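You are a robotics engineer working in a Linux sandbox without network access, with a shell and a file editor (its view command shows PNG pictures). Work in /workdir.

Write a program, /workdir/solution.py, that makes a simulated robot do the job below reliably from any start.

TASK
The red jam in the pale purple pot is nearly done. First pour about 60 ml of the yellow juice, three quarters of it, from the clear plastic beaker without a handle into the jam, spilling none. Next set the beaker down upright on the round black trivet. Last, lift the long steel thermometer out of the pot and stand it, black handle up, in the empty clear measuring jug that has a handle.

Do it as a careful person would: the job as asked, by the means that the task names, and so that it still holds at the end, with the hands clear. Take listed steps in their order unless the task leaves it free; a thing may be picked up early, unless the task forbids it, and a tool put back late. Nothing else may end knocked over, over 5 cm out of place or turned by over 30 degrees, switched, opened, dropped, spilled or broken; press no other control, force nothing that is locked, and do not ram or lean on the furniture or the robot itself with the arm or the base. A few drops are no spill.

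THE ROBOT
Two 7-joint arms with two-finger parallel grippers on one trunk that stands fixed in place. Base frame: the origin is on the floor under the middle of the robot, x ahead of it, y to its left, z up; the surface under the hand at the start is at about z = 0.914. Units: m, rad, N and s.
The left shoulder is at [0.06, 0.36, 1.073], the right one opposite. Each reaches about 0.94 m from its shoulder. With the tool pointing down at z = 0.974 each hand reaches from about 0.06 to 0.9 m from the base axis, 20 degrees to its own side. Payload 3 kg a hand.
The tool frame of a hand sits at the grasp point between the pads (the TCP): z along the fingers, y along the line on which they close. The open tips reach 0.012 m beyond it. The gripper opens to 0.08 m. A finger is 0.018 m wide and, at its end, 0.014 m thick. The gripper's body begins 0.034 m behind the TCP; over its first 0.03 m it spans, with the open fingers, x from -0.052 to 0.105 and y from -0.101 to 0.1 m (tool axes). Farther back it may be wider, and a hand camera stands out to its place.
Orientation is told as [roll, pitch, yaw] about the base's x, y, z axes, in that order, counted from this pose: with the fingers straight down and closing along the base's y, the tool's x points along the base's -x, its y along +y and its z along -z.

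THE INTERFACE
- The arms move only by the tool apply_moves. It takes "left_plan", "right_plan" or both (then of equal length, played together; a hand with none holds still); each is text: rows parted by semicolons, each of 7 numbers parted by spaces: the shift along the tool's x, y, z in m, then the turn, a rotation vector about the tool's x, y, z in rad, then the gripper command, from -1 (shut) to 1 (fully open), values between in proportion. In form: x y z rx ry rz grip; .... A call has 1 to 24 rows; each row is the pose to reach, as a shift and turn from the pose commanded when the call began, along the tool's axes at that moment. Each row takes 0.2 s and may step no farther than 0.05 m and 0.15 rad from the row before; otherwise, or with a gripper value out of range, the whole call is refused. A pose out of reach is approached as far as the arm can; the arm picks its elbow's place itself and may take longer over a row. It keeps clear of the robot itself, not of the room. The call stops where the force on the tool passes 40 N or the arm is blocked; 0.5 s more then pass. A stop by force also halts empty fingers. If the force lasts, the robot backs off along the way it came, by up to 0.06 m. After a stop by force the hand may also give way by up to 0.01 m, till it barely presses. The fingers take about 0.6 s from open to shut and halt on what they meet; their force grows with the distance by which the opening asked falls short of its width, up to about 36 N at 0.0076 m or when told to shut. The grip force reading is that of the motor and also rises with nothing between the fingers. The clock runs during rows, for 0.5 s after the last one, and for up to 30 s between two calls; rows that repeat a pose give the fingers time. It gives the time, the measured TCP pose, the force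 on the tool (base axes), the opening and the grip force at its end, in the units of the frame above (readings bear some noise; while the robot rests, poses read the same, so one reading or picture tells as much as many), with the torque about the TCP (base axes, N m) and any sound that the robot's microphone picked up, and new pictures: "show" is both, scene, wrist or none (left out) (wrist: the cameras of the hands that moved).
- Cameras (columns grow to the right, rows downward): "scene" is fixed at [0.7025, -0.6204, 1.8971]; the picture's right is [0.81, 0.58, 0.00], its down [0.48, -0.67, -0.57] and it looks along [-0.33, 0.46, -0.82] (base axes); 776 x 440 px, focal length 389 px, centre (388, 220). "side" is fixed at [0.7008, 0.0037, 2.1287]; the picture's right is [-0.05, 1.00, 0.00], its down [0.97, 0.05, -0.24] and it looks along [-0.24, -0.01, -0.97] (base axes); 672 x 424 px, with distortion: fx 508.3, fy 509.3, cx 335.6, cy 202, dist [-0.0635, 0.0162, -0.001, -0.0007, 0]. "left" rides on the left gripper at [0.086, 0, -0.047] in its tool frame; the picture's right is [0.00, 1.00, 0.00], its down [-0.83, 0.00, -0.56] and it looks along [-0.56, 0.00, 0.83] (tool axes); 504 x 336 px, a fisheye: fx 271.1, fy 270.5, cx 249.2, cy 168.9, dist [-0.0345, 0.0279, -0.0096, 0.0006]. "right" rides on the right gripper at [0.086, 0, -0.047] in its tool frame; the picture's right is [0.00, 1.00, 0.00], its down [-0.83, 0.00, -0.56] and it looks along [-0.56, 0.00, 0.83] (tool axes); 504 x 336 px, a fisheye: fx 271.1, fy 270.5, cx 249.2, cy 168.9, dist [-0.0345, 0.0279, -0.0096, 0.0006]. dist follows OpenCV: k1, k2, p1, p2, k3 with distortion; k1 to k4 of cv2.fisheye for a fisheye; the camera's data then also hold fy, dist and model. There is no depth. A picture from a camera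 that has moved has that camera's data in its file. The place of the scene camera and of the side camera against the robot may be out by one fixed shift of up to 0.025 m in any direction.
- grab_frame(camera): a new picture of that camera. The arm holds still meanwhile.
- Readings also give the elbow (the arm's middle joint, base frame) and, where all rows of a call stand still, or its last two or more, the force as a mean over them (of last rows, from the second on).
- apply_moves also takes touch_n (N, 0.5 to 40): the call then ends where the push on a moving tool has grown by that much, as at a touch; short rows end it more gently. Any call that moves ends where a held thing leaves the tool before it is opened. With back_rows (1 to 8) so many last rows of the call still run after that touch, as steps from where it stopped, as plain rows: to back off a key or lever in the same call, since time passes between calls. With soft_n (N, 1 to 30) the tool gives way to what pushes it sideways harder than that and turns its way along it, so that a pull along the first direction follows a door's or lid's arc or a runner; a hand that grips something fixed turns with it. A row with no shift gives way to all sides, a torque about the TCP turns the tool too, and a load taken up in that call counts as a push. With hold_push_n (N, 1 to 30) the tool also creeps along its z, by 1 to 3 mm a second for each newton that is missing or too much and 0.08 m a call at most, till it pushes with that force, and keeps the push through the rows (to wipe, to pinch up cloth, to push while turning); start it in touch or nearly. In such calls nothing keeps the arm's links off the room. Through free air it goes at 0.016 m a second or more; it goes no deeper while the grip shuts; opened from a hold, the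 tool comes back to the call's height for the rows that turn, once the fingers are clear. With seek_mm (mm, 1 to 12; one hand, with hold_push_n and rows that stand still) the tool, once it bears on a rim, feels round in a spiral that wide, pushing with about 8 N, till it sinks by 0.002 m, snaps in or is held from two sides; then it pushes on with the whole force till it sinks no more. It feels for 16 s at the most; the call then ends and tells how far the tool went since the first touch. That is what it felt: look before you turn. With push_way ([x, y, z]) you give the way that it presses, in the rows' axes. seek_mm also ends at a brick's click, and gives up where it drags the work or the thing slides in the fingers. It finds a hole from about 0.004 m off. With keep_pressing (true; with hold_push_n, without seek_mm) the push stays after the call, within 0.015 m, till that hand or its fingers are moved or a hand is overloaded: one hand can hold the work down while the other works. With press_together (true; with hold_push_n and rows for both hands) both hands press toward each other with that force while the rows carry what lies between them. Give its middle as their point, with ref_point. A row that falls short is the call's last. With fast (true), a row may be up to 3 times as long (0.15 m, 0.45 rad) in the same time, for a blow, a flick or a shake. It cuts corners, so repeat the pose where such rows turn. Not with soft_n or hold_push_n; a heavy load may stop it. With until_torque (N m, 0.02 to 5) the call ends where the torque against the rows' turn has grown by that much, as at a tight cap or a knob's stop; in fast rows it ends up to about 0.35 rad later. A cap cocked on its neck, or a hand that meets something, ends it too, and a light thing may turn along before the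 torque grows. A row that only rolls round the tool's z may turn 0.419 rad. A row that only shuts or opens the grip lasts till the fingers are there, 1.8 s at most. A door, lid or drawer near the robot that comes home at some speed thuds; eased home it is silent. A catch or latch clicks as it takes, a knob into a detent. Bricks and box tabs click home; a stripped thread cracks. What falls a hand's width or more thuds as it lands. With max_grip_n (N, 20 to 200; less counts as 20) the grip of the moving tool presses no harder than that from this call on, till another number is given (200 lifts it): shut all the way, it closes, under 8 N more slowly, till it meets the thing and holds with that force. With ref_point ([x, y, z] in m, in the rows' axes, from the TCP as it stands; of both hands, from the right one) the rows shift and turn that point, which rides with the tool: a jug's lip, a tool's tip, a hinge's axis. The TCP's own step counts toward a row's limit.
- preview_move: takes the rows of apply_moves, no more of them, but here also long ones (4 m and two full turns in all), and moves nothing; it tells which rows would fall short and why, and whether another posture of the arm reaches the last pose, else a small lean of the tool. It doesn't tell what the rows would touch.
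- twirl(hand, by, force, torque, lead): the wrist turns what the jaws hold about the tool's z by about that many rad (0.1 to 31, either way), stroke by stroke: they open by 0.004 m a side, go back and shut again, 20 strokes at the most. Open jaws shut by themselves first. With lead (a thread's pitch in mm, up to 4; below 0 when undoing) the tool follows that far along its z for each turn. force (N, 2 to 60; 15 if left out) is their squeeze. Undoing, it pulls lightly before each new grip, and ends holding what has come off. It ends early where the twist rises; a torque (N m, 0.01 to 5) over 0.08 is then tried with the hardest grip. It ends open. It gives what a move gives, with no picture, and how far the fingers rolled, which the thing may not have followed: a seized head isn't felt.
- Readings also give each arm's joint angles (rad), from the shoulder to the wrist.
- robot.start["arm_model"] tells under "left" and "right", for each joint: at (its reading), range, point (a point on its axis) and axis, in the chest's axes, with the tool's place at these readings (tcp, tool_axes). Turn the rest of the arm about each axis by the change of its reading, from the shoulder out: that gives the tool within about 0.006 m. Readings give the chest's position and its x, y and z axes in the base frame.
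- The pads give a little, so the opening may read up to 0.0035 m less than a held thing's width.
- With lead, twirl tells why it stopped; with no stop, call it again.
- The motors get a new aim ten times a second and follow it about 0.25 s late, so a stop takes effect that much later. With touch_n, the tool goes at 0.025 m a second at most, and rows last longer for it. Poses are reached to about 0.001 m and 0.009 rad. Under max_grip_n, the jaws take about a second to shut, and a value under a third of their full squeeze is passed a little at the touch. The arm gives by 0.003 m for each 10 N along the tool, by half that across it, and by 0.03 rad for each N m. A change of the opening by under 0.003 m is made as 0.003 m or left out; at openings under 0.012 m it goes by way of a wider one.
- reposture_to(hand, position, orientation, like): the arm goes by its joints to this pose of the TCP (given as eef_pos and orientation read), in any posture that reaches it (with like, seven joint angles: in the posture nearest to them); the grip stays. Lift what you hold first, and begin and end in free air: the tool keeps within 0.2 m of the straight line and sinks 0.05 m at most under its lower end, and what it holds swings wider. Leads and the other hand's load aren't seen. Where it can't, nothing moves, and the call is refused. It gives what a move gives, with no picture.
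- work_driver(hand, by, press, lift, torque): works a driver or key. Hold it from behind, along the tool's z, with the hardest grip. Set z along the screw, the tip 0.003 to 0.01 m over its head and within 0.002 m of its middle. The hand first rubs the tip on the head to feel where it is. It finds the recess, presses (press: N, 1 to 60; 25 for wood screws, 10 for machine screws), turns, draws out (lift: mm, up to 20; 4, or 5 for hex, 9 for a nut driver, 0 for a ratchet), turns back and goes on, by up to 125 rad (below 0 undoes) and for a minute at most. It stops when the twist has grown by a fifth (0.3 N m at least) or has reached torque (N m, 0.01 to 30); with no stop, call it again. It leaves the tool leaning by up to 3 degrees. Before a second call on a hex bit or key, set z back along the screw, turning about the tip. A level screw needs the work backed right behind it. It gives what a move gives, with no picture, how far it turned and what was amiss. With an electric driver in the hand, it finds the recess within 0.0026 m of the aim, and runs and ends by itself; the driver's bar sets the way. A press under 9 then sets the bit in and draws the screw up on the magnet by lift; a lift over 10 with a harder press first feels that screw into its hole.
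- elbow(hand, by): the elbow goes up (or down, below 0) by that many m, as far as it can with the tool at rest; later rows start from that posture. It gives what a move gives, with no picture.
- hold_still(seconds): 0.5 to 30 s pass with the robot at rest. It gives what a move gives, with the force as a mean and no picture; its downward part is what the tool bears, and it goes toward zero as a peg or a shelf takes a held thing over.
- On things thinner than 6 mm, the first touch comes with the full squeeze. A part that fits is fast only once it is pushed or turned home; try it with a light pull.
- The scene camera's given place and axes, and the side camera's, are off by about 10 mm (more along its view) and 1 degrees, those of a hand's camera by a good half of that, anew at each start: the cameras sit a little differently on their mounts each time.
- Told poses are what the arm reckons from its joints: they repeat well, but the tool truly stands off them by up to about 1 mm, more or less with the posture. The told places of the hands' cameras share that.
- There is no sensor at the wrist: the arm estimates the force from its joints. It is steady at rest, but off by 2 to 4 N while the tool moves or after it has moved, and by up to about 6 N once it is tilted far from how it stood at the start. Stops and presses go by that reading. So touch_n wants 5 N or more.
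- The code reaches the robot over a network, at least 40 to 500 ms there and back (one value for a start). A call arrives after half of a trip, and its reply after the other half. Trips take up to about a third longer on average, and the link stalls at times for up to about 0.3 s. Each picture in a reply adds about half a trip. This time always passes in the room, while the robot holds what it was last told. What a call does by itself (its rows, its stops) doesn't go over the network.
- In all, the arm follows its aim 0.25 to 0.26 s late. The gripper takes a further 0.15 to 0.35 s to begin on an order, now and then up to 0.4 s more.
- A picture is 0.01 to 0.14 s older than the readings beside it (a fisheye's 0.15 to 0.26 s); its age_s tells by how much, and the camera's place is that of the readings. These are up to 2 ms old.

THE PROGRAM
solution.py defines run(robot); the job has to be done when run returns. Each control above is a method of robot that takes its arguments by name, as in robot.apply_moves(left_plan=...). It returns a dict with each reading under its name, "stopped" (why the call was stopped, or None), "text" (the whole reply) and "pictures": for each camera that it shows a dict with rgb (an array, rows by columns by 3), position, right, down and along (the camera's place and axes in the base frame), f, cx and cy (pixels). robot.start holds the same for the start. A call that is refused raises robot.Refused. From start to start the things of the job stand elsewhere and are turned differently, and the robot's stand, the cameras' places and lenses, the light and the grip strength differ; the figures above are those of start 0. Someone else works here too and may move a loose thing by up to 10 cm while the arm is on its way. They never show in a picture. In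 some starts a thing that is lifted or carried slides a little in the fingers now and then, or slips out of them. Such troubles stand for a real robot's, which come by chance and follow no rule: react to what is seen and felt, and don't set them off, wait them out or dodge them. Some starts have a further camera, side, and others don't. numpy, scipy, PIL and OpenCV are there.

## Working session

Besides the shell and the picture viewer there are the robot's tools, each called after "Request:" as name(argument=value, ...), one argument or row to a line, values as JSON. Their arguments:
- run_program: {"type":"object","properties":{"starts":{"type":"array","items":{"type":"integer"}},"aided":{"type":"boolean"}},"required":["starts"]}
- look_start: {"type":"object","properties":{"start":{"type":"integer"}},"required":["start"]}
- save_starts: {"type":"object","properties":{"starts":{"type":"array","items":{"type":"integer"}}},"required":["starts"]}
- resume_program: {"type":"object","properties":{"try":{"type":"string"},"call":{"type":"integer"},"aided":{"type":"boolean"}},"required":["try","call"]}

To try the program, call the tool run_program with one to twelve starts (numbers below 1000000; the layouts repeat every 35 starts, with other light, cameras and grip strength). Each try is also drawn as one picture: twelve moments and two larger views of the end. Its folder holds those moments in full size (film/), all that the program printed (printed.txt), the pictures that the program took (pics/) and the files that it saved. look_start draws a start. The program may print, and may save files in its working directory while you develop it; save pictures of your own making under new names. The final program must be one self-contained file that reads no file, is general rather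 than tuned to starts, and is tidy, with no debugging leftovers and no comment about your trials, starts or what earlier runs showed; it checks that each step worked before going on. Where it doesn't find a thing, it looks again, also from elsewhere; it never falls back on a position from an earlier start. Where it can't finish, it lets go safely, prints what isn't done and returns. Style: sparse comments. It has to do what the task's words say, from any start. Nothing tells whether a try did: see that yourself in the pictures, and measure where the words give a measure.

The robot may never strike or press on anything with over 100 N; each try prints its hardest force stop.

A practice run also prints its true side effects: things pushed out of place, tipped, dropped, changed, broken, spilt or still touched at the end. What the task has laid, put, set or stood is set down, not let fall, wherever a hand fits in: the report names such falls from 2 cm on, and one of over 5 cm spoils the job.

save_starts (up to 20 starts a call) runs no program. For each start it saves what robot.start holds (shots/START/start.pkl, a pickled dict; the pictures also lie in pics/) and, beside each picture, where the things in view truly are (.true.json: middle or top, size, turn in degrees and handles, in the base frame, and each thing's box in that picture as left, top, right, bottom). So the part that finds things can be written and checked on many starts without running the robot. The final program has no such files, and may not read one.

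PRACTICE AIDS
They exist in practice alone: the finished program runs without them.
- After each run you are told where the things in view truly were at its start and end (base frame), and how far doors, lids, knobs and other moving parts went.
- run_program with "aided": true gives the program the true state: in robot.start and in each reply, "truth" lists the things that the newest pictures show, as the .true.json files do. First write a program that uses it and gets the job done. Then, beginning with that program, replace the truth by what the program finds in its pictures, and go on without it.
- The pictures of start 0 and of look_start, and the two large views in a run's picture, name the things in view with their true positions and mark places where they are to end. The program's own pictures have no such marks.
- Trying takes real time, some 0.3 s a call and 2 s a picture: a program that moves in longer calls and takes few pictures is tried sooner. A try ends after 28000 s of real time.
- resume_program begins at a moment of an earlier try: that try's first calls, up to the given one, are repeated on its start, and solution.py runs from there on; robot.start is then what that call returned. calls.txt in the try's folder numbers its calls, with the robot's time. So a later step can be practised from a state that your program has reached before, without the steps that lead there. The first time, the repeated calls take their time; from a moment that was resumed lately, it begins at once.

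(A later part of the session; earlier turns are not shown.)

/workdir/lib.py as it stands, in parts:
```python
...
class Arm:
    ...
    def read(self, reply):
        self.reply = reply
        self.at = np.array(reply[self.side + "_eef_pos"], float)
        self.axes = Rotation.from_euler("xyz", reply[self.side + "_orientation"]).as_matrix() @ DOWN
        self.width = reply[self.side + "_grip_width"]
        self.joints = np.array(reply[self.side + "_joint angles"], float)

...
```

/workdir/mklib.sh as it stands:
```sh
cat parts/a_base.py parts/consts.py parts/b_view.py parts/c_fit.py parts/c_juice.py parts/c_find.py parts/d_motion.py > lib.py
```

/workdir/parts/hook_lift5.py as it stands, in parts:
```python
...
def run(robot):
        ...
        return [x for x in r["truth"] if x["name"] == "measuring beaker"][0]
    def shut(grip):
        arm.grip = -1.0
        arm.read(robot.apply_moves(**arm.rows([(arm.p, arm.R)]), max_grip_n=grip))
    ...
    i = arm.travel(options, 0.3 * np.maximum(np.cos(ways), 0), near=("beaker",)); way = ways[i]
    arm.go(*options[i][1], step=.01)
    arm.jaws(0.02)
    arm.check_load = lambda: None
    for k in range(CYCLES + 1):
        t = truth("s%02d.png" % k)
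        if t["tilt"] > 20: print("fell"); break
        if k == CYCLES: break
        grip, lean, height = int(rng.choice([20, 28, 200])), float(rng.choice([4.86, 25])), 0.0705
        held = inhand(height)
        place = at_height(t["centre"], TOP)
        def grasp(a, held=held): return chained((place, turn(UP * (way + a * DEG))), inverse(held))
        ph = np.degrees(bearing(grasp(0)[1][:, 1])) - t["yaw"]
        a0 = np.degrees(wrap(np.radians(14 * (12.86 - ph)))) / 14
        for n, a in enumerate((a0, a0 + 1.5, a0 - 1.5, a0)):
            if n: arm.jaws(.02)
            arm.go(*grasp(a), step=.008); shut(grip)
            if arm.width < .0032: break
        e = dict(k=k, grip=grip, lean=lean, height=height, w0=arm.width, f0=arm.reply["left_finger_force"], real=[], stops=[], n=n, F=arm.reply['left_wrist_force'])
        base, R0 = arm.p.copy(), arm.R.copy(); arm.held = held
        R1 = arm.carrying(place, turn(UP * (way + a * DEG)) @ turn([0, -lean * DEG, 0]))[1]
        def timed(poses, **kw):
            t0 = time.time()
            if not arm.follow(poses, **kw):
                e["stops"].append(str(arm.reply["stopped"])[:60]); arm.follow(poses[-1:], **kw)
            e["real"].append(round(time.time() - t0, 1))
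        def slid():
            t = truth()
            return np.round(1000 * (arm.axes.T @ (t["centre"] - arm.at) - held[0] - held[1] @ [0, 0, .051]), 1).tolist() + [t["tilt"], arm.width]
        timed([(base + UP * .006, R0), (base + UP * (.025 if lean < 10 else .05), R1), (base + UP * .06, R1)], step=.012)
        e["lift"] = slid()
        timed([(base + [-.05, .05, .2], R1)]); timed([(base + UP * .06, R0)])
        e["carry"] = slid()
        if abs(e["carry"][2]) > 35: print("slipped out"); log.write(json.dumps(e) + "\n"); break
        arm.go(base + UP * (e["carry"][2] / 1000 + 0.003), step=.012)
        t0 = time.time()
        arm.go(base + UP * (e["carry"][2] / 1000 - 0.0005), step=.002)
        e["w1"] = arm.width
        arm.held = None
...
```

```bash
cd /workdir
cat parts/d_motion.py | sed -n '/^class Arm/,$p'; grep -n "PINCH\|BEAKER_WALL\|BEAKER_RIDGE" parts/a_base.py parts/c_*.py parts/d_*.py
```

```text
class Arm:
    def __init__(self, robot, side, room):
        self.robot, self.side, self.room = robot, side, room
        self.sign = 1 if side == "left" else -1
        self.chain = Chain(robot.start["arm_model"][side], np.array(robot.start["chest position"]))
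        self.fix, self.other, self.variety = np.zeros(6), None, 0.0
        self.grip, self.held, self.load = 1.0, None, []
        self.read(robot.start)
        self.p, self.R = self.at, self.axes

    def read(self, reply):
        self.reply = reply
        self.at = np.array(reply[self.side + "_eef_pos"], float)
        self.axes = Rotation.from_euler("xyz", reply[self.side + "_orientation"]).as_matrix() @ DOWN
        self.width = reply[self.side + "_grip_width"]
        self.joints = np.array(reply[self.side + "_joint angles"], float)

    def check_load(self):
        if self.held and self.width < 0.001:
            place = self.at + self.axes @ self.held[0]
            self.held, self.load = None, []
            raise Slipped(self, place)

    def hold(self, held, balls):
        """Notes a thing in the hand by its pose in the tool frame and the balls that cover it in its own."""
        self.held, self.load = held, [(*(held[0] + held[1] @ b[:3]), b[3]) for b in balls]

    def carrying(self, place, axes):
        """The hand's pose that brings the held thing to that pose."""
        return chained((place, axes), inverse(self.held))

    def release(self, width):
        self.held, self.load = None, []
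        self.jaws(width)

    def hand(self):
        """Balls (x, y, z, radius) that cover the hand, in the tool frame."""
        balls = [(0, y, -0.064, 0.033) for y in (-0.075, -0.045, -0.015, 0.015, 0.045, 0.075)]
        balls += [(-0.028, 0, -0.062, 0.03), (0.087, 0, -0.053, 0.026), (0.06, 0, -0.09, 0.025)]
        balls += [(0, 0, -0.125, 0.062), (0, 0, -0.17, 0.056), (0, 0, -0.225, 0.058)]
        for s in (-1, 1):
            balls += [(0, s * (self.width / 2 + 0.007), 0.002, 0.012), (0, s * (self.width / 2 + 0.015), -0.02, 0.014)]
        return balls

    def note_other(self):
        other = self.other
        elbow, wrist = other.chain.body(other.chain.forward(other.joints[None])[3])[0][[2, -2]]
        palm, camera = (other.at + other.axes @ c for c in ([0, 0, -0.06], CAMERA_AT))
        self.room.rods.update(forearm=(elbow, wrist, 0.12), wrist=(wrist, palm, 0.11), camera=(palm, camera, 0.04))

    def hand_gap(self, p, R, skip=(), loaded=True):
        balls = np.array(self.hand() + (self.load if loaded else []))
        return self.room.gap(p[..., None, :] + np.einsum("...ij,kj->...ki", R, balls[:, :3]), balls[:, 3], skip)

    def ways(self, goal, n):
        """Candidate ways from here to the goal pose, n poses each."""
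        a, b = self.p, goal[0]
        shoulder = self.chain.point[0]
        (yaw0, lean0), (yaw1, lean1) = yaw_and_lean(self.R), yaw_and_lean(goal[1])
        swing = bearing(b - shoulder) - bearing(a - shoulder)
        spins = wrap(yaw1 - yaw0) + np.array([0, -2 * np.pi, 2 * np.pi])
        middle = (self.chain.low[6] + self.chain.high[6]) / 2
        off = np.abs(self.joints[6] + self.sign * (spins - swing) - middle)
        spins = spins[off < max(3.4, off.min() + 0.01)]
        across = heading(bearing(b - a) + np.pi / 2)
        corners = [(a + (b - a) / 3, a + (b - a) * 2 / 3)]
        for z in sorted({max(a[2], b[2], h) for h in (0, 1.2, 1.28, 1.36, 1.42)}):
            c, d = at_height(a, z), at_height(b, z)
            corners += [(c, d)] + [(c, (c + d) / 2 + across * s) for s in (-0.2, -0.1, 0.1, 0.2) if z < 1.3]
            corners += [(c - [0.12, 0, 0], d - [0.12, 0, 0]), ((c + d) / 2, d)]
        corners += [((a + b) / 2 + across * s, b - goal[1][:, 2] * 0.1) for s in (-0.15, 0, 0.15)]
        s = np.arange(1, n + 1) / n
        lines = []
        for c, d in corners:
            points = np.array([a, c, d, b])
            run = np.r_[0, np.cumsum(np.linalg.norm(np.diff(points, axis=0), axis=1) + 0.01)]
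            p = np.stack([np.interp(np.r_[0, s] * run[-1], run, points[:, k]) for k in range(3)], 1)
            for _ in range(4 if self.held else 1):
                p[1:-1] = (p[:-2] + 2 * p[1:-1] + p[2:]) / 4
            lines.append((p[1:], run[-1]))
        for spin in spins:
            for begin, end in ((0, 1), (0.25, 0.75), (0, 0.5), (0.5, 1)):
                t = np.clip((s - begin) / (end - begin), 0, 1)[:, None]
                R = turn(UP * (yaw0 + spin * t)) @ turn(lean0 + (lean1 - lean0) * t) @ DOWN
                for p, length in lines:
                    yield p, R, length + 0.08 * abs(spin) + 0.03 * (end - begin < 1)

    def choose(self, options, costs=0.0, near=(), keep=24, empty=0):
        """The best of the options, each a list of poses: a free way to the first, then straight on through the rest.
        Things named in `near` may be touched after the first pose; the last `empty` poses are without the load.
        Gives the option's number and the way to its first pose."""
        self.note_other()
        P, R = (np.array([[pose[k] for pose in poses[:1] + poses] for poses in options])[:, :, None] for k in (0, 1))
        legs = between((P[:, :-1], R[:, :-1]), (P[:, 1:], R[:, 1:]), [0.25, 0.5, 0.75, 1])
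        P, R = (part.reshape(len(options), -1, *part.shape[3:])[:, 3:] for part in legs)
        gaps = [self.hand_gap(P[:, k], R[:, k], near, k < P.shape[1] - 4 * empty) for k in range(P.shape[1])]
        costs = crowding(np.min(gaps, 0)) + costs + self.variety * np.random.random(len(options))
        order = [i for i in np.argsort(costs) if costs[i] < BARRED / 2][:6 * keep]
        for k in range(0, len(order), keep):
            found = self.best_way([(i, P[i], R[i], costs[i]) for i in order[k:k + keep]], max(12, 300 // len(options)))
            if found:
                return found
        raise NoWay("the %s arm has no free way" % self.side)

    def best_way(self, tails, each, n=24):
        """Plays the most promising ways through with the arm's model, then has the robot confirm the best."""
        ease = np.maximum(LEAST_GAP + 0.03 - self.hand_gap(self.p, self.R), 0) * np.maximum(1 - np.arange(n) / 5, 0)
        picks = []
        for i, tail_p, tail_R, tail_cost in tails:
            p, R, cost = (np.array(part) for part in zip(*self.ways((tail_p[0], tail_R[0]), n)))
            cost = cost + tail_cost + crowding((self.hand_gap(p, R) + ease).min(1))
            picks += [(i, np.r_[p[k], tail_p], np.r_[R[k], tail_R], cost[k]) for k in np.argsort(cost)[:each]]
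        index, p, R, cost = (np.array(part) for part in zip(*picks))
        q, slack, miss, gap = np.tile(self.joints, (len(p), 1)), 9.0, 0.0, 9.0
        for k in range(p.shape[1]):
            q, off, body = self.chain.track(q, p[:, k], R[:, k])
            settle = max(1 - k / 6, 0)
            slack, miss = np.minimum(slack, self.chain.slack(q) + 0.3 * settle), np.maximum(miss, off)
            gap = np.minimum(gap, self.room.gap(body, self.chain.radii) + 0.05 * settle)
        cost = cost + crowding(gap - 0.005) + BARRED * (miss > 0.008) + 5 * np.maximum(0.4 - slack, 0) ** 2 + 2 * (slack < 0.06)
        for _ in range(40):
            k = cost.argmin()
            if cost[k] > BARRED / 2:
                break
            if self.reaches(p[k], R[k]):
                return index[k], list(zip(p[k, :n], R[k, :n]))
            cost = cost + np.exp(-np.linalg.norm(R - R[k], axis=(2, 3)).max(1) - 10 * np.linalg.norm(p - p[k], axis=2).max(1))
            cost[k] = np.inf
        return None

    def rows(self, poses):
        rows, spin = [], np.zeros(3)
        for p, R in poses:
            short = rotvec(self.R.T @ R)
            spin = min((short, short - 2 * np.pi * unit(short + 1e-12)), key=lambda v: np.linalg.norm(v - spin))
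            rows.append(np.r_[self.R.T @ (p - self.p), spin, self.grip])
        return {self.side + "_plan": "; ".join(" ".join("%.5f" % v for v in row) for row in rows)}

    def reaches(self, p, R):
        some = np.unique(np.linspace(1, len(p) - 1, 24).round().astype(int))
        try:
            return "fall short" not in self.robot.preview_move(**self.rows(zip(p[some], R[some])))["text"]
        except self.robot.Refused:
            return False

    def follow(self, poses, step=None, spin=None, tries=3, **options):
        """Goes through the poses, more gently with a load; tells whether the hand got to the end."""
        pace = (0.024, 0.09, 4) if self.held else (0.04, 0.13, 2)
        parts = eased([(self.p, self.R)] + list(poses), step or pace[0], spin or pace[1], pace[2])
        for k, rows in enumerate(parts):
            try:
                self.read(self.robot.apply_moves(**self.rows(rows), **options))
            except self.robot.Refused:
                # A call that breaks off may have moved the hand: go on from where it is.
                self.rest(0.5)
                self.p, self.R = self.at, self.axes
                done = np.argmin([np.linalg.norm(p - self.p) + 0.2 * np.linalg.norm(R - self.R) for p, R in rows])
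                return tries > 0 and self.follow(sum(parts[k + 1:], rows[done:]), step, spin, tries - 1, **options)
            missed = np.linalg.norm(self.at - rows[-1][0]) > 0.015
            short = self.reply["stopped"] or "out of reach" in self.reply["text"] or missed
            self.p, self.R = (self.at, self.axes) if short else rows[-1]
            if "left the tool" in str(self.reply["stopped"]):
                self.rest(1.0)
            self.check_load()
            if short:
                return False
        return True

    def go(self, p, R=None, **options):
        return self.follow([(p, self.R if R is None else R)], **options)

    def travel(self, options, costs=0.0, **limits):
        """Goes to the first pose of the best option and gives that option's number."""
        for _ in range(3):
            i, way = self.choose(options, costs, **limits)
            if self.follow(way):
                return i
        raise Trouble("the %s arm was stopped on its way" % self.side)

    def insist(self, call):
        """Repeats a call that goes nowhere till the robot accepts it."""
        for k in range(5):
            try:
                return call(k)
            except self.robot.Refused as refusal:
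                reason = refusal
        raise Trouble(str(reason))

    def raise_elbow(self):
        self.read(self.insist(lambda k: self.robot.elbow(hand=self.side, by=0.25)))

    def jaws(self, width):
        self.grip = float(np.clip(width / 0.04 - 1, -1, 1))
        self.read(self.insist(lambda k: self.robot.apply_moves(**self.rows([(self.p, self.R)]))))

    def rest(self, seconds):
        self.read(self.insist(lambda k: self.robot.hold_still(seconds=0.5 if k else seconds)))
        self.check_load()

    def look(self, seconds=0.5):
        self.rest(seconds)
        return View(self.insist(lambda k: self.robot.grab_frame(camera=self.side))["pictures"][self.side], self.fix)
parts/a_base.py:22:BEAKER_WALL, BEAKER_RIDGE, BEAKER_FACETS, LIP_HEAD = 0.00275, 0.00205, 14, 0.0023
parts/a_base.py:23:PINCH_HEIGHT, PINCH_RADIUS, PINCH_GAP, PINCH_RANGE = 0.077, 0.0393, 0.044, 14 * DEG
```

```bash
cd /workdir && python3 - <<'E'
s=open('parts/hook_lift5.py').read()
s=s.replace("grip, lean, height = int(rng.choice([20, 28, 200])), float(rng.choice([4.86, 25])), 0.0705","grip, lean, height = 20, 4.86, 0.073")
s=s.replace("shut(grip)\n            if arm.width < .0032: break","shut(200)\n            if arm.width < .00305: break")
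s=s.replace("        e = dict(k=k,","        full = arm.reply['left_finger_force']; shut(grip)\n        e = dict(full=full, k=k,")
s=s.replace('e["lift"] = slid()','e["f1"] = arm.reply["left_finger_force"]; e["lift"] = slid()')
open('parts/hook_lift6.py','w').write(s)
E
sh mklib.sh; cat lib.py parts/e_job.py parts/hook_lift6.py > solution.py; diff parts/hook_lift5.py parts/hook_lift6.py; python3 -c "import ast;ast.parse(open('solution.py').read())"
```

```text
37c37
<         grip, lean, height = int(rng.choice([20, 28, 200])), float(rng.choice([4.86, 25])), 0.0705
---
>         grip, lean, height = 20, 4.86, 0.073
45,47c45,48
<             arm.go(*grasp(a), step=.008); shut(grip)
<             if arm.width < .0032: break
<         e = dict(k=k, grip=grip, lean=lean, height=height, w0=arm.width, f0=arm.reply["left_finger_force"], real=[], stops=[], n=n, F=arm.reply['left_wrist_force'])
---
>             arm.go(*grasp(a), step=.008); shut(200)
>             if arm.width < .00305: break
>         full = arm.reply['left_finger_force']; shut(grip)
>         e = dict(full=full, k=k, grip=grip, lean=lean, height=height, w0=arm.width, f0=arm.reply["left_finger_force"], real=[], stops=[], n=n, F=arm.reply['left_wrist_force'])
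59c60
<         e["lift"] = slid()
---
>         e["f1"] = arm.reply["left_finger_force"]; e["lift"] = slid()
```

Request:
run_program(
  starts=[0,174,2015,2005,2064,2068,2067,149,120,140],
  aided=true,
)

```text
start 0: the program ran to its end; ended at 700 s after 549 calls; force stops 0; side effects: spilled 2 ml, and the words allow no drop; something was spilt; picture: runs/051_start0/film.png
truly, at the start (base frame, m): measuring beaker middle [0.409, 0.172, 0.965], turned -84.0 degrees; jam pot middle [0.549, -0.129, 0.975], turned 3.0 degrees; trivet top [0.448, 0.469, 0.932], turned -57.0 degrees; jam thermometer middle [0.586, 0.004, 1.08], turned -16.0 degrees; measuring jug top [0.501, -0.487, 0.918], turned -166.0 degrees; dotted spatula middle [0.448, -0.166, 1.015], turned 111.0 degrees; thermometer clip middle [0.59, 0.004, 1.024], turned to -7.7 degrees (shut -19.0, open 25.0)
truly, at the end (base frame, m): measuring beaker middle [0.418, 0.146, 0.965], turned -81.0 degrees; jam pot middle [0.549, -0.129, 0.975], turned 3.0 degrees; trivet top [0.448, 0.469, 0.932], turned -57.0 degrees; jam thermometer middle [0.587, 0.004, 1.081], turned -17.0 degrees; measuring jug top [0.501, -0.487, 0.918], turned -166.0 degrees; thermometer clip middle [0.591, 0.004, 1.024], turned to -7.9 degrees (shut -19.0, open 25.0); trivet middle [0.448, 0.469, 0.923], turned -57.0 degrees; measuring jug middle [0.487, -0.491, 0.986], turned -166.0 degrees; dotted spatula middle [0.448, -0.166, 1.015], turned 111.0 degrees; drawer cabinet top drawer middle [0.564, 0.416, 0.766], slid to 0.0 (shut 0.0, open 0.4); jar lid middle [0.795, 0.18, 0.994], turned -80.0 degrees; capped canning jar middle [0.795, 0.18, 0.956], turned -80.0 degrees; open canning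 jar middle [0.795, 0.28, 0.956], turned -60.0 degrees; spoon rest middle [0.725, 0.4, 0.928], turned -6.0 degrees; dial middle [0.805, 0.065, 0.962], turned to 0.0 degrees (shut 0.0, open 355.0); kitchen timer middle [0.805, 0.065, 0.931], turned -100.0 degrees
truly, parts that move: thermometer clip turns from -19 (shut) to 25 (open) degrees: -7.7 at the start, -7.9 to -7.7 on the way, -7.9 at the end; dial turns from 0 (shut) to 355 (open) degrees: 0 at the start, 0 to 0 on the way, 0 at the end; drawer cabinet top drawer slides from 0 (shut) to 400 (open) mm: 0 at the start, 0 to 0 on the way, 0 at the end

start 174: the program ran to its end; ended at 810 s after 556 calls; force stops 0; side effects: none; picture: runs/051_start174/film.png
truly, at the start (base frame, m): measuring beaker middle [0.609, 0.239, 0.965], turned -91.0 degrees; jam pot middle [0.426, -0.052, 0.975], turned 81.0 degrees; trivet top [0.377, 0.398, 0.932], turned 108.0 degrees; jam thermometer middle [0.304, 0.013, 1.08], turned 61.0 degrees; measuring jug top [0.368, -0.369, 0.918], turned -66.0 degrees; dotted spatula middle [0.44, -0.158, 1.015], turned -172.0 degrees; jar lid middle [0.745, 0.18, 0.994], turned -80.0 degrees; open canning jar middle [0.745, 0.28, 0.956], turned -60.0 degrees; capped canning jar middle [0.745, 0.18, 0.956], turned -80.0 degrees; spoon rest middle [0.675, 0.4, 0.928], turned -6.0 degrees; ladle middle [0.845, 0.34, 0.958], turned -87.0 degrees; dial middle [0.755, 0.065, 0.962], turned to 0.0 degrees (shut 0.0, open 355.0); trivet middle [0.377, 0.398, 0.923], turned 108.0 degrees; measuring jug middle [0.374, -0.382, 0.986], turned -66.0 degrees
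truly, at the end (base frame, m): measuring beaker middle [0.613, 0.26, 0.965], turned -84.0 degrees; jam pot middle [0.426, -0.052, 0.975], turned 81.0 degrees; trivet top [0.377, 0.398, 0.932], turned 108.0 degrees; jam thermometer middle [0.304, 0.013, 1.08], turned 61.0 degrees; measuring jug top [0.368, -0.369, 0.918], turned -66.0 degrees; open canning jar middle [0.745, 0.28, 0.956], turned -60.0 degrees; spoon rest middle [0.675, 0.4, 0.928], turned -6.0 degrees; jar lid middle [0.745, 0.18, 0.994], turned -80.0 degrees; capped canning jar middle [0.745, 0.18, 0.956], turned -80.0 degrees; trivet middle [0.377, 0.398, 0.923], turned 108.0 degrees; ladle middle [0.845, 0.34, 0.958], turned -87.0 degrees; drawer cabinet top drawer middle [0.514, 0.416, 0.766], slid to 0.0 (shut 0.0, open 0.4); dial middle [0.755, 0.065, 0.962], turned to 0.0 degrees (shut 0.0, open 355.0); kitchen timer middle [0.755, 0.065, 0.931], turned -100.0 degrees; measuring jug middle [0.374, -0.382, 0.986], turned -66.0 degrees; potato masher middle [0.955, 0.37, 0.944], turned 88.0 degrees
truly, parts that move: dial turns from 0 (shut) to 355 (open) degrees: 0 at the start, 0 to 0 on the way, 0 at the end; thermometer clip turns from -19 (shut) to 25 (open) degrees: -7.7 at the start, -7.7 to -7.7 on the way, -7.7 at the end; drawer cabinet top drawer slides from 0 (shut) to 400 (open) mm: 0 at the start, 0 to 0 on the way, 0 at the end

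start 2015: the program ran to its end; ended at 739 s after 592 calls; force stops 0; side effects: none; picture: runs/051_start2015/film.png
truly, at the start (base frame, m): measuring beaker middle [0.524, 0.187, 0.965], turned 3.0 degrees; jam pot middle [0.475, -0.07, 0.975], turned -91.0 degrees; trivet top [0.377, 0.423, 0.932], turned 166.0 degrees; jam thermometer middle [0.606, -0.116, 1.08], turned -110.0 degrees; measuring jug top [0.438, -0.483, 0.918], turned 163.0 degrees; thermometer clip middle [0.605, -0.12, 1.024], turned to -7.7 degrees (shut -19.0, open 25.0); dotted spatula middle [0.445, 0.033, 1.015], turned 17.0 degrees
truly, at the end (base frame, m): measuring beaker middle [0.548, 0.187, 0.965], turned 14.0 degrees; jam pot middle [0.475, -0.07, 0.975], turned -91.0 degrees; trivet top [0.377, 0.423, 0.932], turned 166.0 degrees; jam thermometer middle [0.606, -0.116, 1.08], turned -110.0 degrees; measuring jug top [0.438, -0.483, 0.918], turned 163.0 degrees; dotted spatula middle [0.445, 0.033, 1.015], turned 17.0 degrees; jar lid middle [0.745, 0.18, 0.994], turned -80.0 degrees; capped canning jar middle [0.745, 0.18, 0.956], turned -80.0 degrees; open canning jar middle [0.745, 0.28, 0.956], turned -60.0 degrees; spoon rest middle [0.675, 0.4, 0.928], turned -6.0 degrees; trivet middle [0.377, 0.423, 0.923], turned 166.0 degrees; dial middle [0.755, 0.065, 0.962], turned to 0.0 degrees (shut 0.0, open 355.0); kitchen timer middle [0.755, 0.065, 0.931], turned -100.0 degrees; measuring jug middle [0.424, -0.479, 0.986], turned 163.0 degrees; ladle middle [0.845, 0.34, 0.958], turned -87.0 degrees; pot holder middle [0.915, 0.08, 0.92], turned -86.0 degrees
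truly, parts that move: thermometer clip turns from -19 (shut) to 25 (open) degrees: -7.7 at the start, -7.7 to -7.7 on the way, -7.7 at the end; dial turns from 0 (shut) to 355 (open) degrees: 0 at the start, 0 to 0 on the way, 0 at the end

start 2005: the program ran to its end; ended at 766 s after 553 calls; force stops 0; side effects: none; picture: runs/051_start2005/film.png
truly, at the start (base frame, m): measuring beaker middle [0.616, 0.269, 0.965], turned 79.0 degrees; jam pot middle [0.415, 0.011, 0.975], turned -86.0 degrees; trivet top [0.393, 0.563, 0.932], turned 166.0 degrees; jam thermometer middle [0.549, -0.025, 1.08], turned -106.0 degrees; dotted spatula middle [0.377, 0.111, 1.015], turned 21.0 degrees; jar lid middle [0.745, 0.23, 0.994], turned -80.0 degrees; strawberry middle [0.61, -0.27, 0.929], turned -90.0 degrees; measuring jug middle [0.364, -0.351, 0.986], turned 56.0 degrees; open canning jar middle [0.745, 0.33, 0.956], turned -60.0 degrees; capped canning jar middle [0.745, 0.23, 0.956], turned -80.0 degrees; spoon rest middle [0.675, 0.45, 0.928], turned -6.0 degrees; strawberry middle [0.65, -0.32, 0.93], turned -23.0 degrees; strawberry middle [0.69, -0.286, 0.927], turned 46.0 degrees; trivet middle [0.393, 0.563, 0.923], turned 166.0 degrees; strawberry middle [0.6, -0.365, 0.929], turned 111.0 degrees
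truly, at the end (base frame, m): measuring beaker middle [0.644, 0.264, 0.965], turned 87.0 degrees; jam pot middle [0.415, 0.011, 0.975], turned -86.0 degrees; trivet top [0.393, 0.563, 0.932], turned 166.0 degrees; jam thermometer middle [0.549, -0.025, 1.08], turned -106.0 degrees; open canning jar middle [0.745, 0.33, 0.956], turned -60.0 degrees; jar lid middle [0.745, 0.23, 0.994], turned -80.0 degrees; capped canning jar middle [0.745, 0.23, 0.956], turned -80.0 degrees; spoon rest middle [0.675, 0.45, 0.928], turned -6.0 degrees; dial middle [0.755, 0.115, 0.962], turned to 0.0 degrees (shut 0.0, open 355.0); kitchen timer middle [0.755, 0.115, 0.931], turned -100.0 degrees; ladle middle [0.845, 0.39, 0.958], turned -87.0 degrees; dotted spatula middle [0.377, 0.111, 1.015], turned 21.0 degrees; pot holder middle [0.915, 0.13, 0.92], turned -86.0 degrees; measuring jug middle [0.364, -0.351, 0.986], turned 56.0 degrees; trivet middle [0.393, 0.563, 0.923], turned 166.0 degrees; potato masher middle [0.955, 0.42, 0.944], turned 88.0 degrees
truly, parts that move: dial turns from 0 (shut) to 355 (open) degrees: 0 at the start, 0 to 0 on the way, 0 at the end

start 2064: the program ran to its end; ended at 782 s after 565 calls; force stops 0; side effects: spilled 2 ml, and the words allow no drop; something was spilt; picture: runs/051_start2064/film.png
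truly, at the start (base frame, m): measuring beaker middle [0.609, 0.239, 0.965], turned -91.0 degrees; jam pot middle [0.426, -0.052, 0.975], turned 81.0 degrees; trivet top [0.377, 0.398, 0.932], turned 108.0 degrees; jam thermometer middle [0.304, 0.013, 1.08], turned 61.0 degrees; measuring jug top [0.368, -0.369, 0.918], turned -66.0 degrees; dotted spatula middle [0.44, -0.158, 1.015], turned -172.0 degrees; jar lid middle [0.745, 0.18, 0.994], turned -80.0 degrees; thermometer clip middle [0.305, 0.017, 1.024], turned to -7.7 degrees (shut -19.0, open 25.0); trivet middle [0.377, 0.398, 0.923], turned 108.0 degrees; open canning jar middle [0.745, 0.28, 0.956], turned -60.0 degrees; capped canning jar middle [0.745, 0.18, 0.956], turned -80.0 degrees; spoon rest middle [0.675, 0.4, 0.928], turned -6.0 degrees; dial middle [0.755, 0.065, 0.962], turned to 0.0 degrees (shut 0.0, open 355.0)
truly, at the end (base frame, m): measuring beaker middle [0.639, 0.231, 0.965], turned -77.0 degrees; jam pot middle [0.426, -0.052, 0.975], turned 81.0 degrees; trivet top [0.377, 0.398, 0.932], turned 108.0 degrees; jam thermometer middle [0.304, 0.013, 1.08], turned 61.0 degrees; measuring jug top [0.368, -0.369, 0.918], turned -66.0 degrees; open canning jar middle [0.745, 0.28, 0.956], turned -60.0 degrees; jar lid middle [0.745, 0.18, 0.994], turned -80.0 degrees; capped canning jar middle [0.745, 0.18, 0.956], turned -80.0 degrees; spoon rest middle [0.675, 0.4, 0.928], turned -6.0 degrees; ladle middle [0.845, 0.34, 0.958], turned -87.0 degrees; dial middle [0.755, 0.065, 0.962], turned to 0.0 degrees (shut 0.0, open 355.0); kitchen timer middle [0.755, 0.065, 0.931], turned -100.0 degrees; trivet middle [0.377, 0.398, 0.923], turned 108.0 degrees; measuring jug middle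 [0.374, -0.382, 0.986], turned -66.0 degrees; pot holder middle [0.915, 0.08, 0.92], turned -86.0 degrees; potato masher middle [0.955, 0.37, 0.944], turned 88.0 degrees
truly, parts that move: thermometer clip turns from -19 (shut) to 25 (open) degrees: -7.7 at the start, -7.7 to -7.7 on the way, -7.7 at the end; dial turns from 0 (shut) to 355 (open) degrees: 0 at the start, 0 to 0 on the way, 0 at the end

start 2068: the program ran to its end; ended at 829 s after 641 calls; force stops 0; side effects: none; picture: runs/051_start2068/film.png
truly, at the start (base frame, m): measuring beaker middle [0.35, 0.24, 0.965], turned -90.0 degrees; jam pot middle [0.385, -0.015, 0.975], turned -87.0 degrees; trivet top [0.384, 0.587, 0.932], turned 93.0 degrees; jam thermometer middle [0.519, -0.051, 1.08], turned -106.0 degrees; measuring jug top [0.421, -0.466, 0.918], turned -170.0 degrees; thermometer clip middle [0.519, -0.056, 1.024], turned to -7.7 degrees (shut -19.0, open 25.0); skimmer middle [0.942, -0.18, 1.257], turned -175.0 degrees; jar lid middle [0.695, 0.23, 0.994], turned -80.0 degrees; slotted spoon middle [0.942, -0.28, 1.267], turned 173.0 degrees; strawberry middle [0.56, -0.27, 0.929], turned -90.0 degrees; strawberry middle [0.6, -0.32, 0.93], turned -23.0 degrees; strawberry middle [0.64, -0.286, 0.927], turned 46.0 degrees; strawberry middle [0.55, -0.365, 0.929], turned 111.0 degrees; strawberry middle [0.65, -0.355, 0.93], turned 178.0 degrees; dotted spatula middle [0.348, 0.085, 1.015], turned 21.0 degrees; turner middle [0.94, -0.38, 1.266], turned 180.0 degrees
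truly, at the end (base frame, m): measuring beaker middle [0.336, 0.238, 0.965], turned -92.0 degrees; jam pot middle [0.385, -0.015, 0.975], turned -87.0 degrees; trivet top [0.384, 0.587, 0.932], turned 93.0 degrees; jam thermometer middle [0.519, -0.051, 1.08], turned -106.0 degrees; measuring jug top [0.421, -0.466, 0.918], turned -170.0 degrees; dotted spatula middle [0.348, 0.085, 1.015], turned 21.0 degrees; drawer cabinet top drawer middle [0.464, 0.466, 0.766], slid to 0.0 (shut 0.0, open 0.4); jar lid middle [0.695, 0.23, 0.994], turned -80.0 degrees; capped canning jar middle [0.695, 0.23, 0.956], turned -80.0 degrees; measuring jug middle [0.407, -0.469, 0.986], turned -170.0 degrees; open canning jar middle [0.695, 0.33, 0.956], turned -60.0 degrees; trivet middle [0.384, 0.587, 0.923], turned 93.0 degrees; spoon rest middle [0.625, 0.45, 0.928], turned -6.0 degrees; dial middle [0.705, 0.115, 0.962], turned to 0.0 degrees (shut 0.0, open 355.0); kitchen timer middle [0.705, 0.115, 0.931], turned -100.0 degrees; strawberry middle [0.55, -0.365, 0.929], turned 111.0 degrees
truly, parts that move: thermometer clip turns from -19 (shut) to 25 (open) degrees: -7.7 at the start, -7.7 to -7.7 on the way, -7.7 at the end; dial turns from 0 (shut) to 355 (open) degrees: 0 at the start, 0 to 0 on the way, 0 at the end; drawer cabinet top drawer slides from 0 (shut) to 400 (open) mm: 0 at the start, 0 to 0 on the way, 0 at the end

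start 2067: the program ran to its end; ended at 360 s after 276 calls; force stops 0; side effects: spilled 1 ml, and the words allow no drop; picture: runs/051_start2067/film.png
truly, at the start (base frame, m): measuring beaker middle [0.358, 0.117, 0.965], turned -76.0 degrees; jam pot middle [0.395, -0.162, 0.975], turned 3.0 degrees; trivet top [0.328, 0.316, 0.932], turned -73.0 degrees; jam thermometer middle [0.433, -0.029, 1.08], turned -17.0 degrees; measuring jug top [0.311, -0.604, 0.918], turned -37.0 degrees; thermometer clip middle [0.437, -0.029, 1.024], turned to -7.7 degrees (shut -19.0, open 25.0); jar lid middle [0.695, 0.13, 0.994], turned -80.0 degrees; skimmer middle [0.942, -0.28, 1.257], turned -175.0 degrees; slotted spoon middle [0.942, -0.38, 1.267], turned 173.0 degrees; turner middle [0.94, -0.48, 1.266], turned 180.0 degrees; strawberry middle [0.56, -0.37, 0.929], turned -90.0 degrees; strawberry middle [0.6, -0.42, 0.93], turned -23.0 degrees; strawberry middle [0.64, -0.386, 0.927], turned 46.0 degrees; capped canning jar middle [0.695, 0.13, 0.956], turned -80.0 degrees; open canning jar middle [0.695, 0.23, 0.956], turned -60.0 degrees; strawberry middle [0.65, -0.455, 0.93], turned 178.0 degrees
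truly, at the end (base frame, m): measuring beaker middle [0.388, 0.126, 0.965], turned 35.0 degrees; jam pot middle [0.395, -0.162, 0.975], turned 3.0 degrees; trivet top [0.328, 0.316, 0.932], turned -73.0 degrees; jam thermometer middle [0.433, -0.029, 1.08], turned -17.0 degrees; measuring jug top [0.311, -0.604, 0.918], turned -37.0 degrees; thermometer clip middle [0.437, -0.029, 1.024], turned to -7.8 degrees (shut -19.0, open 25.0); trivet middle [0.328, 0.316, 0.923], turned -73.0 degrees; jar lid middle [0.695, 0.13, 0.994], turned -80.0 degrees; capped canning jar middle [0.695, 0.13, 0.956], turned -80.0 degrees; dotted spatula middle [0.294, -0.198, 1.015], turned 111.0 degrees; open canning jar middle [0.695, 0.23, 0.956], turned -60.0 degrees; spoon rest middle [0.625, 0.35, 0.928], turned -6.0 degrees; drawer cabinet top drawer middle [0.464, 0.366, 0.766], slid to 0.0 (shut 0.0, open 0.4); measuring jug middle [0.323, -0.613, 0.986], turned -37.0 degrees; dial middle [0.705, 0.015, 0.962], turned to 0.0 degrees (shut 0.0, open 355.0); kitchen timer middle [0.705, 0.015, 0.931], turned -100.0 degrees
truly, parts that move: thermometer clip turns from -19 (shut) to 25 (open) degrees: -7.7 at the start, -7.8 to -7.7 on the way, -7.8 at the end; drawer cabinet top drawer slides from 0 (shut) to 400 (open) mm: 0 at the start, 0 to 0 on the way, 0 at the end; dial turns from 0 (shut) to 355 (open) degrees: 0 at the start, 0 to 0 on the way, 0 at the end
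slipped out

start 149: the program ran to its end; ended at 779 s after 577 calls; force stops 0; side effects: spilled 1 ml, and the words allow no drop; beaker is still touched; picture: runs/051_start149/film.png
truly, at the start (base frame, m): measuring beaker middle [0.333, 0.227, 0.965], turned -11.0 degrees; jam pot middle [0.497, -0.023, 0.975], turned 7.0 degrees; trivet top [0.418, 0.457, 0.932], turned -100.0 degrees; jam thermometer middle [0.525, 0.113, 1.08], turned -13.0 degrees; measuring jug top [0.402, -0.544, 0.918], turned -175.0 degrees; thermometer clip middle [0.529, 0.113, 1.024], turned to -7.7 degrees (shut -19.0, open 25.0); jar lid middle [0.745, 0.23, 0.994], turned -80.0 degrees; capped canning jar middle [0.745, 0.23, 0.956], turned -80.0 degrees; open canning jar middle [0.745, 0.33, 0.956], turned -60.0 degrees; dotted spatula middle [0.399, -0.066, 1.015], turned 114.0 degrees; dial middle [0.755, 0.115, 0.962], turned to 0.0 degrees (shut 0.0, open 355.0); kitchen timer middle [0.755, 0.115, 0.931], turned -100.0 degrees; spoon rest middle [0.675, 0.45, 0.928], turned -6.0 degrees; ladle middle [0.845, 0.39, 0.958], turned -87.0 degrees; trivet middle [0.418, 0.457, 0.923], turned -100.0 degrees
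truly, at the end (base frame, m): measuring beaker middle [0.263, 0.221, 0.961], turned -29.0 degrees; jam pot middle [0.497, -0.023, 0.975], turned 7.0 degrees; trivet top [0.418, 0.457, 0.932], turned -100.0 degrees; jam thermometer middle [0.526, 0.112, 1.081], turned -13.0 degrees; measuring jug top [0.402, -0.544, 0.918], turned -175.0 degrees; thermometer clip middle [0.53, 0.113, 1.024], turned to -7.8 degrees (shut -19.0, open 25.0); trivet middle [0.418, 0.457, 0.923], turned -100.0 degrees; dotted spatula middle [0.399, -0.066, 1.015], turned 115.0 degrees; measuring jug middle [0.387, -0.545, 0.986], turned -175.0 degrees; strawberry middle [0.6, -0.365, 0.929], turned 111.0 degrees; jar lid middle [0.745, 0.23, 0.994], turned -80.0 degrees; capped canning jar middle [0.745, 0.23, 0.956], turned -80.0 degrees
truly, parts that move: thermometer clip turns from -19 (shut) to 25 (open) degrees: -7.7 at the start, -7.8 to -7.7 on the way, -7.8 at the end; dial turns from 0 (shut) to 355 (open) degrees: 0 at the start, 0 to 0 on the way, 0 at the end; drawer cabinet top drawer slides from 0 (shut) to 400 (open) mm: 0 at the start, 0 to 0 on the way, 0 at the end

start 120: the program ran to its end; ended at 915 s after 694 calls; force stops 0; side effects: spilled 1 ml, and the words allow no drop; picture: runs/051_start120/film.png
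truly, at the start (base frame, m): measuring beaker middle [0.355, 0.175, 0.965], turned -42.0 degrees; jam pot middle [0.488, -0.066, 0.975], turned 4.0 degrees; trivet top [0.38, 0.398, 0.932], turned -111.0 degrees; jam thermometer middle [0.524, 0.068, 1.08], turned -16.0 degrees; measuring jug top [0.385, -0.601, 0.918], turned -18.0 degrees; thermometer clip middle [0.528, 0.068, 1.024], turned to -7.7 degrees (shut -19.0, open 25.0); dotted spatula middle [0.388, -0.104, 1.015], turned 111.0 degrees; strawberry middle [0.61, -0.32, 0.929], turned -90.0 degrees; jar lid middle [0.745, 0.18, 0.994], turned -80.0 degrees; strawberry middle [0.65, -0.37, 0.93], turned -23.0 degrees; strawberry middle [0.6, -0.415, 0.929], turned 111.0 degrees
truly, at the end (base frame, m): measuring beaker middle [0.388, 0.153, 0.965], turned -10.0 degrees; jam pot middle [0.488, -0.066, 0.975], turned 4.0 degrees; trivet top [0.38, 0.398, 0.932], turned -111.0 degrees; jam thermometer middle [0.524, 0.067, 1.081], turned -16.0 degrees; measuring jug top [0.385, -0.601, 0.918], turned -18.0 degrees; trivet middle [0.38, 0.398, 0.923], turned -111.0 degrees; dotted spatula middle [0.388, -0.104, 1.015], turned 112.0 degrees; drawer cabinet top drawer middle [0.514, 0.416, 0.766], slid to 0.0 (shut 0.0, open 0.4); jar lid middle [0.745, 0.18, 0.994], turned -80.0 degrees; capped canning jar middle [0.745, 0.18, 0.956], turned -80.0 degrees; measuring jug middle [0.399, -0.606, 0.986], turned -18.0 degrees; open canning jar middle [0.745, 0.28, 0.956], turned -60.0 degrees; spoon rest middle [0.675, 0.4, 0.928], turned -6.0 degrees; dial middle [0.755, 0.065, 0.962], turned to 0.0 degrees (shut 0.0, open 355.0); kitchen timer middle [0.755, 0.065, 0.931], turned -100.0 degrees; strawberry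 middle [0.6, -0.415, 0.929], turned 111.0 degrees
truly, parts that move: thermometer clip turns from -19 (shut) to 25 (open) degrees: -7.7 at the start, -7.9 to -7.7 on the way, -7.9 at the end; drawer cabinet top drawer slides from 0 (shut) to 400 (open) mm: 0 at the start, 0 to 0 on the way, 0 at the end; dial turns from 0 (shut) to 355 (open) degrees: 0 at the start, 0 to 0 on the way, 0 at the end

start 140: the program ran to its end; ended at 769 s after 576 calls; force stops 0; side effects: spilled 7 ml or g; spilled 7 ml, and the words allow no drop; something was spilt; picture: runs/051_start140/film.png
truly, at the start (base frame, m): measuring beaker middle [0.409, 0.172, 0.965], turned -84.0 degrees; jam pot middle [0.549, -0.129, 0.975], turned 3.0 degrees; trivet top [0.448, 0.469, 0.932], turned -57.0 degrees; jam thermometer middle [0.586, 0.004, 1.08], turned -16.0 degrees; measuring jug top [0.501, -0.487, 0.918], turned -166.0 degrees; dotted spatula middle [0.448, -0.166, 1.015], turned 111.0 degrees; thermometer clip middle [0.59, 0.004, 1.024], turned to -7.7 degrees (shut -19.0, open 25.0); jar lid middle [0.795, 0.18, 0.994], turned -80.0 degrees; capped canning jar middle [0.795, 0.18, 0.956], turned -80.0 degrees; open canning jar middle [0.795, 0.28, 0.956], turned -60.0 degrees; trivet middle [0.448, 0.469, 0.923], turned -57.0 degrees
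truly, at the end (base frame, m): measuring beaker middle [0.42, 0.145, 0.965], turned -79.0 degrees; jam pot middle [0.549, -0.129, 0.975], turned 3.0 degrees; trivet top [0.448, 0.469, 0.932], turned -57.0 degrees; jam thermometer middle [0.587, 0.004, 1.081], turned -17.0 degrees; measuring jug top [0.501, -0.487, 0.918], turned -166.0 degrees; trivet middle [0.448, 0.469, 0.923], turned -57.0 degrees; measuring jug middle [0.487, -0.491, 0.986], turned -166.0 degrees; dotted spatula middle [0.448, -0.166, 1.015], turned 111.0 degrees; drawer cabinet top drawer middle [0.564, 0.416, 0.766], slid to 0.0 (shut 0.0, open 0.4); jar lid middle [0.795, 0.18, 0.994], turned -80.0 degrees; capped canning jar middle [0.795, 0.18, 0.956], turned -80.0 degrees; open canning jar middle [0.795, 0.28, 0.956], turned -60.0 degrees; spoon rest middle [0.725, 0.4, 0.928], turned -6.0 degrees; dial middle [0.805, 0.065, 0.962], turned to 0.0 degrees (shut 0.0, open 355.0); kitchen timer middle [0.805, 0.065, 0.931], turned -100.0 degrees; strawberry middle [0.65, -0.415, 0.929], turned 111.0 degrees
truly, parts that move: thermometer clip turns from -19 (shut) to 25 (open) degrees: -7.7 at the start, -7.9 to -7.7 on the way, -7.9 at the end; dial turns from 0 (shut) to 355 (open) degrees: 0 at the start, 0 to 0 on the way, 0 at the end; drawer cabinet top drawer slides from 0 (shut) to 400 (open) mm: 0 at the start, 0 to 0 on the way, 0 at the end
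```

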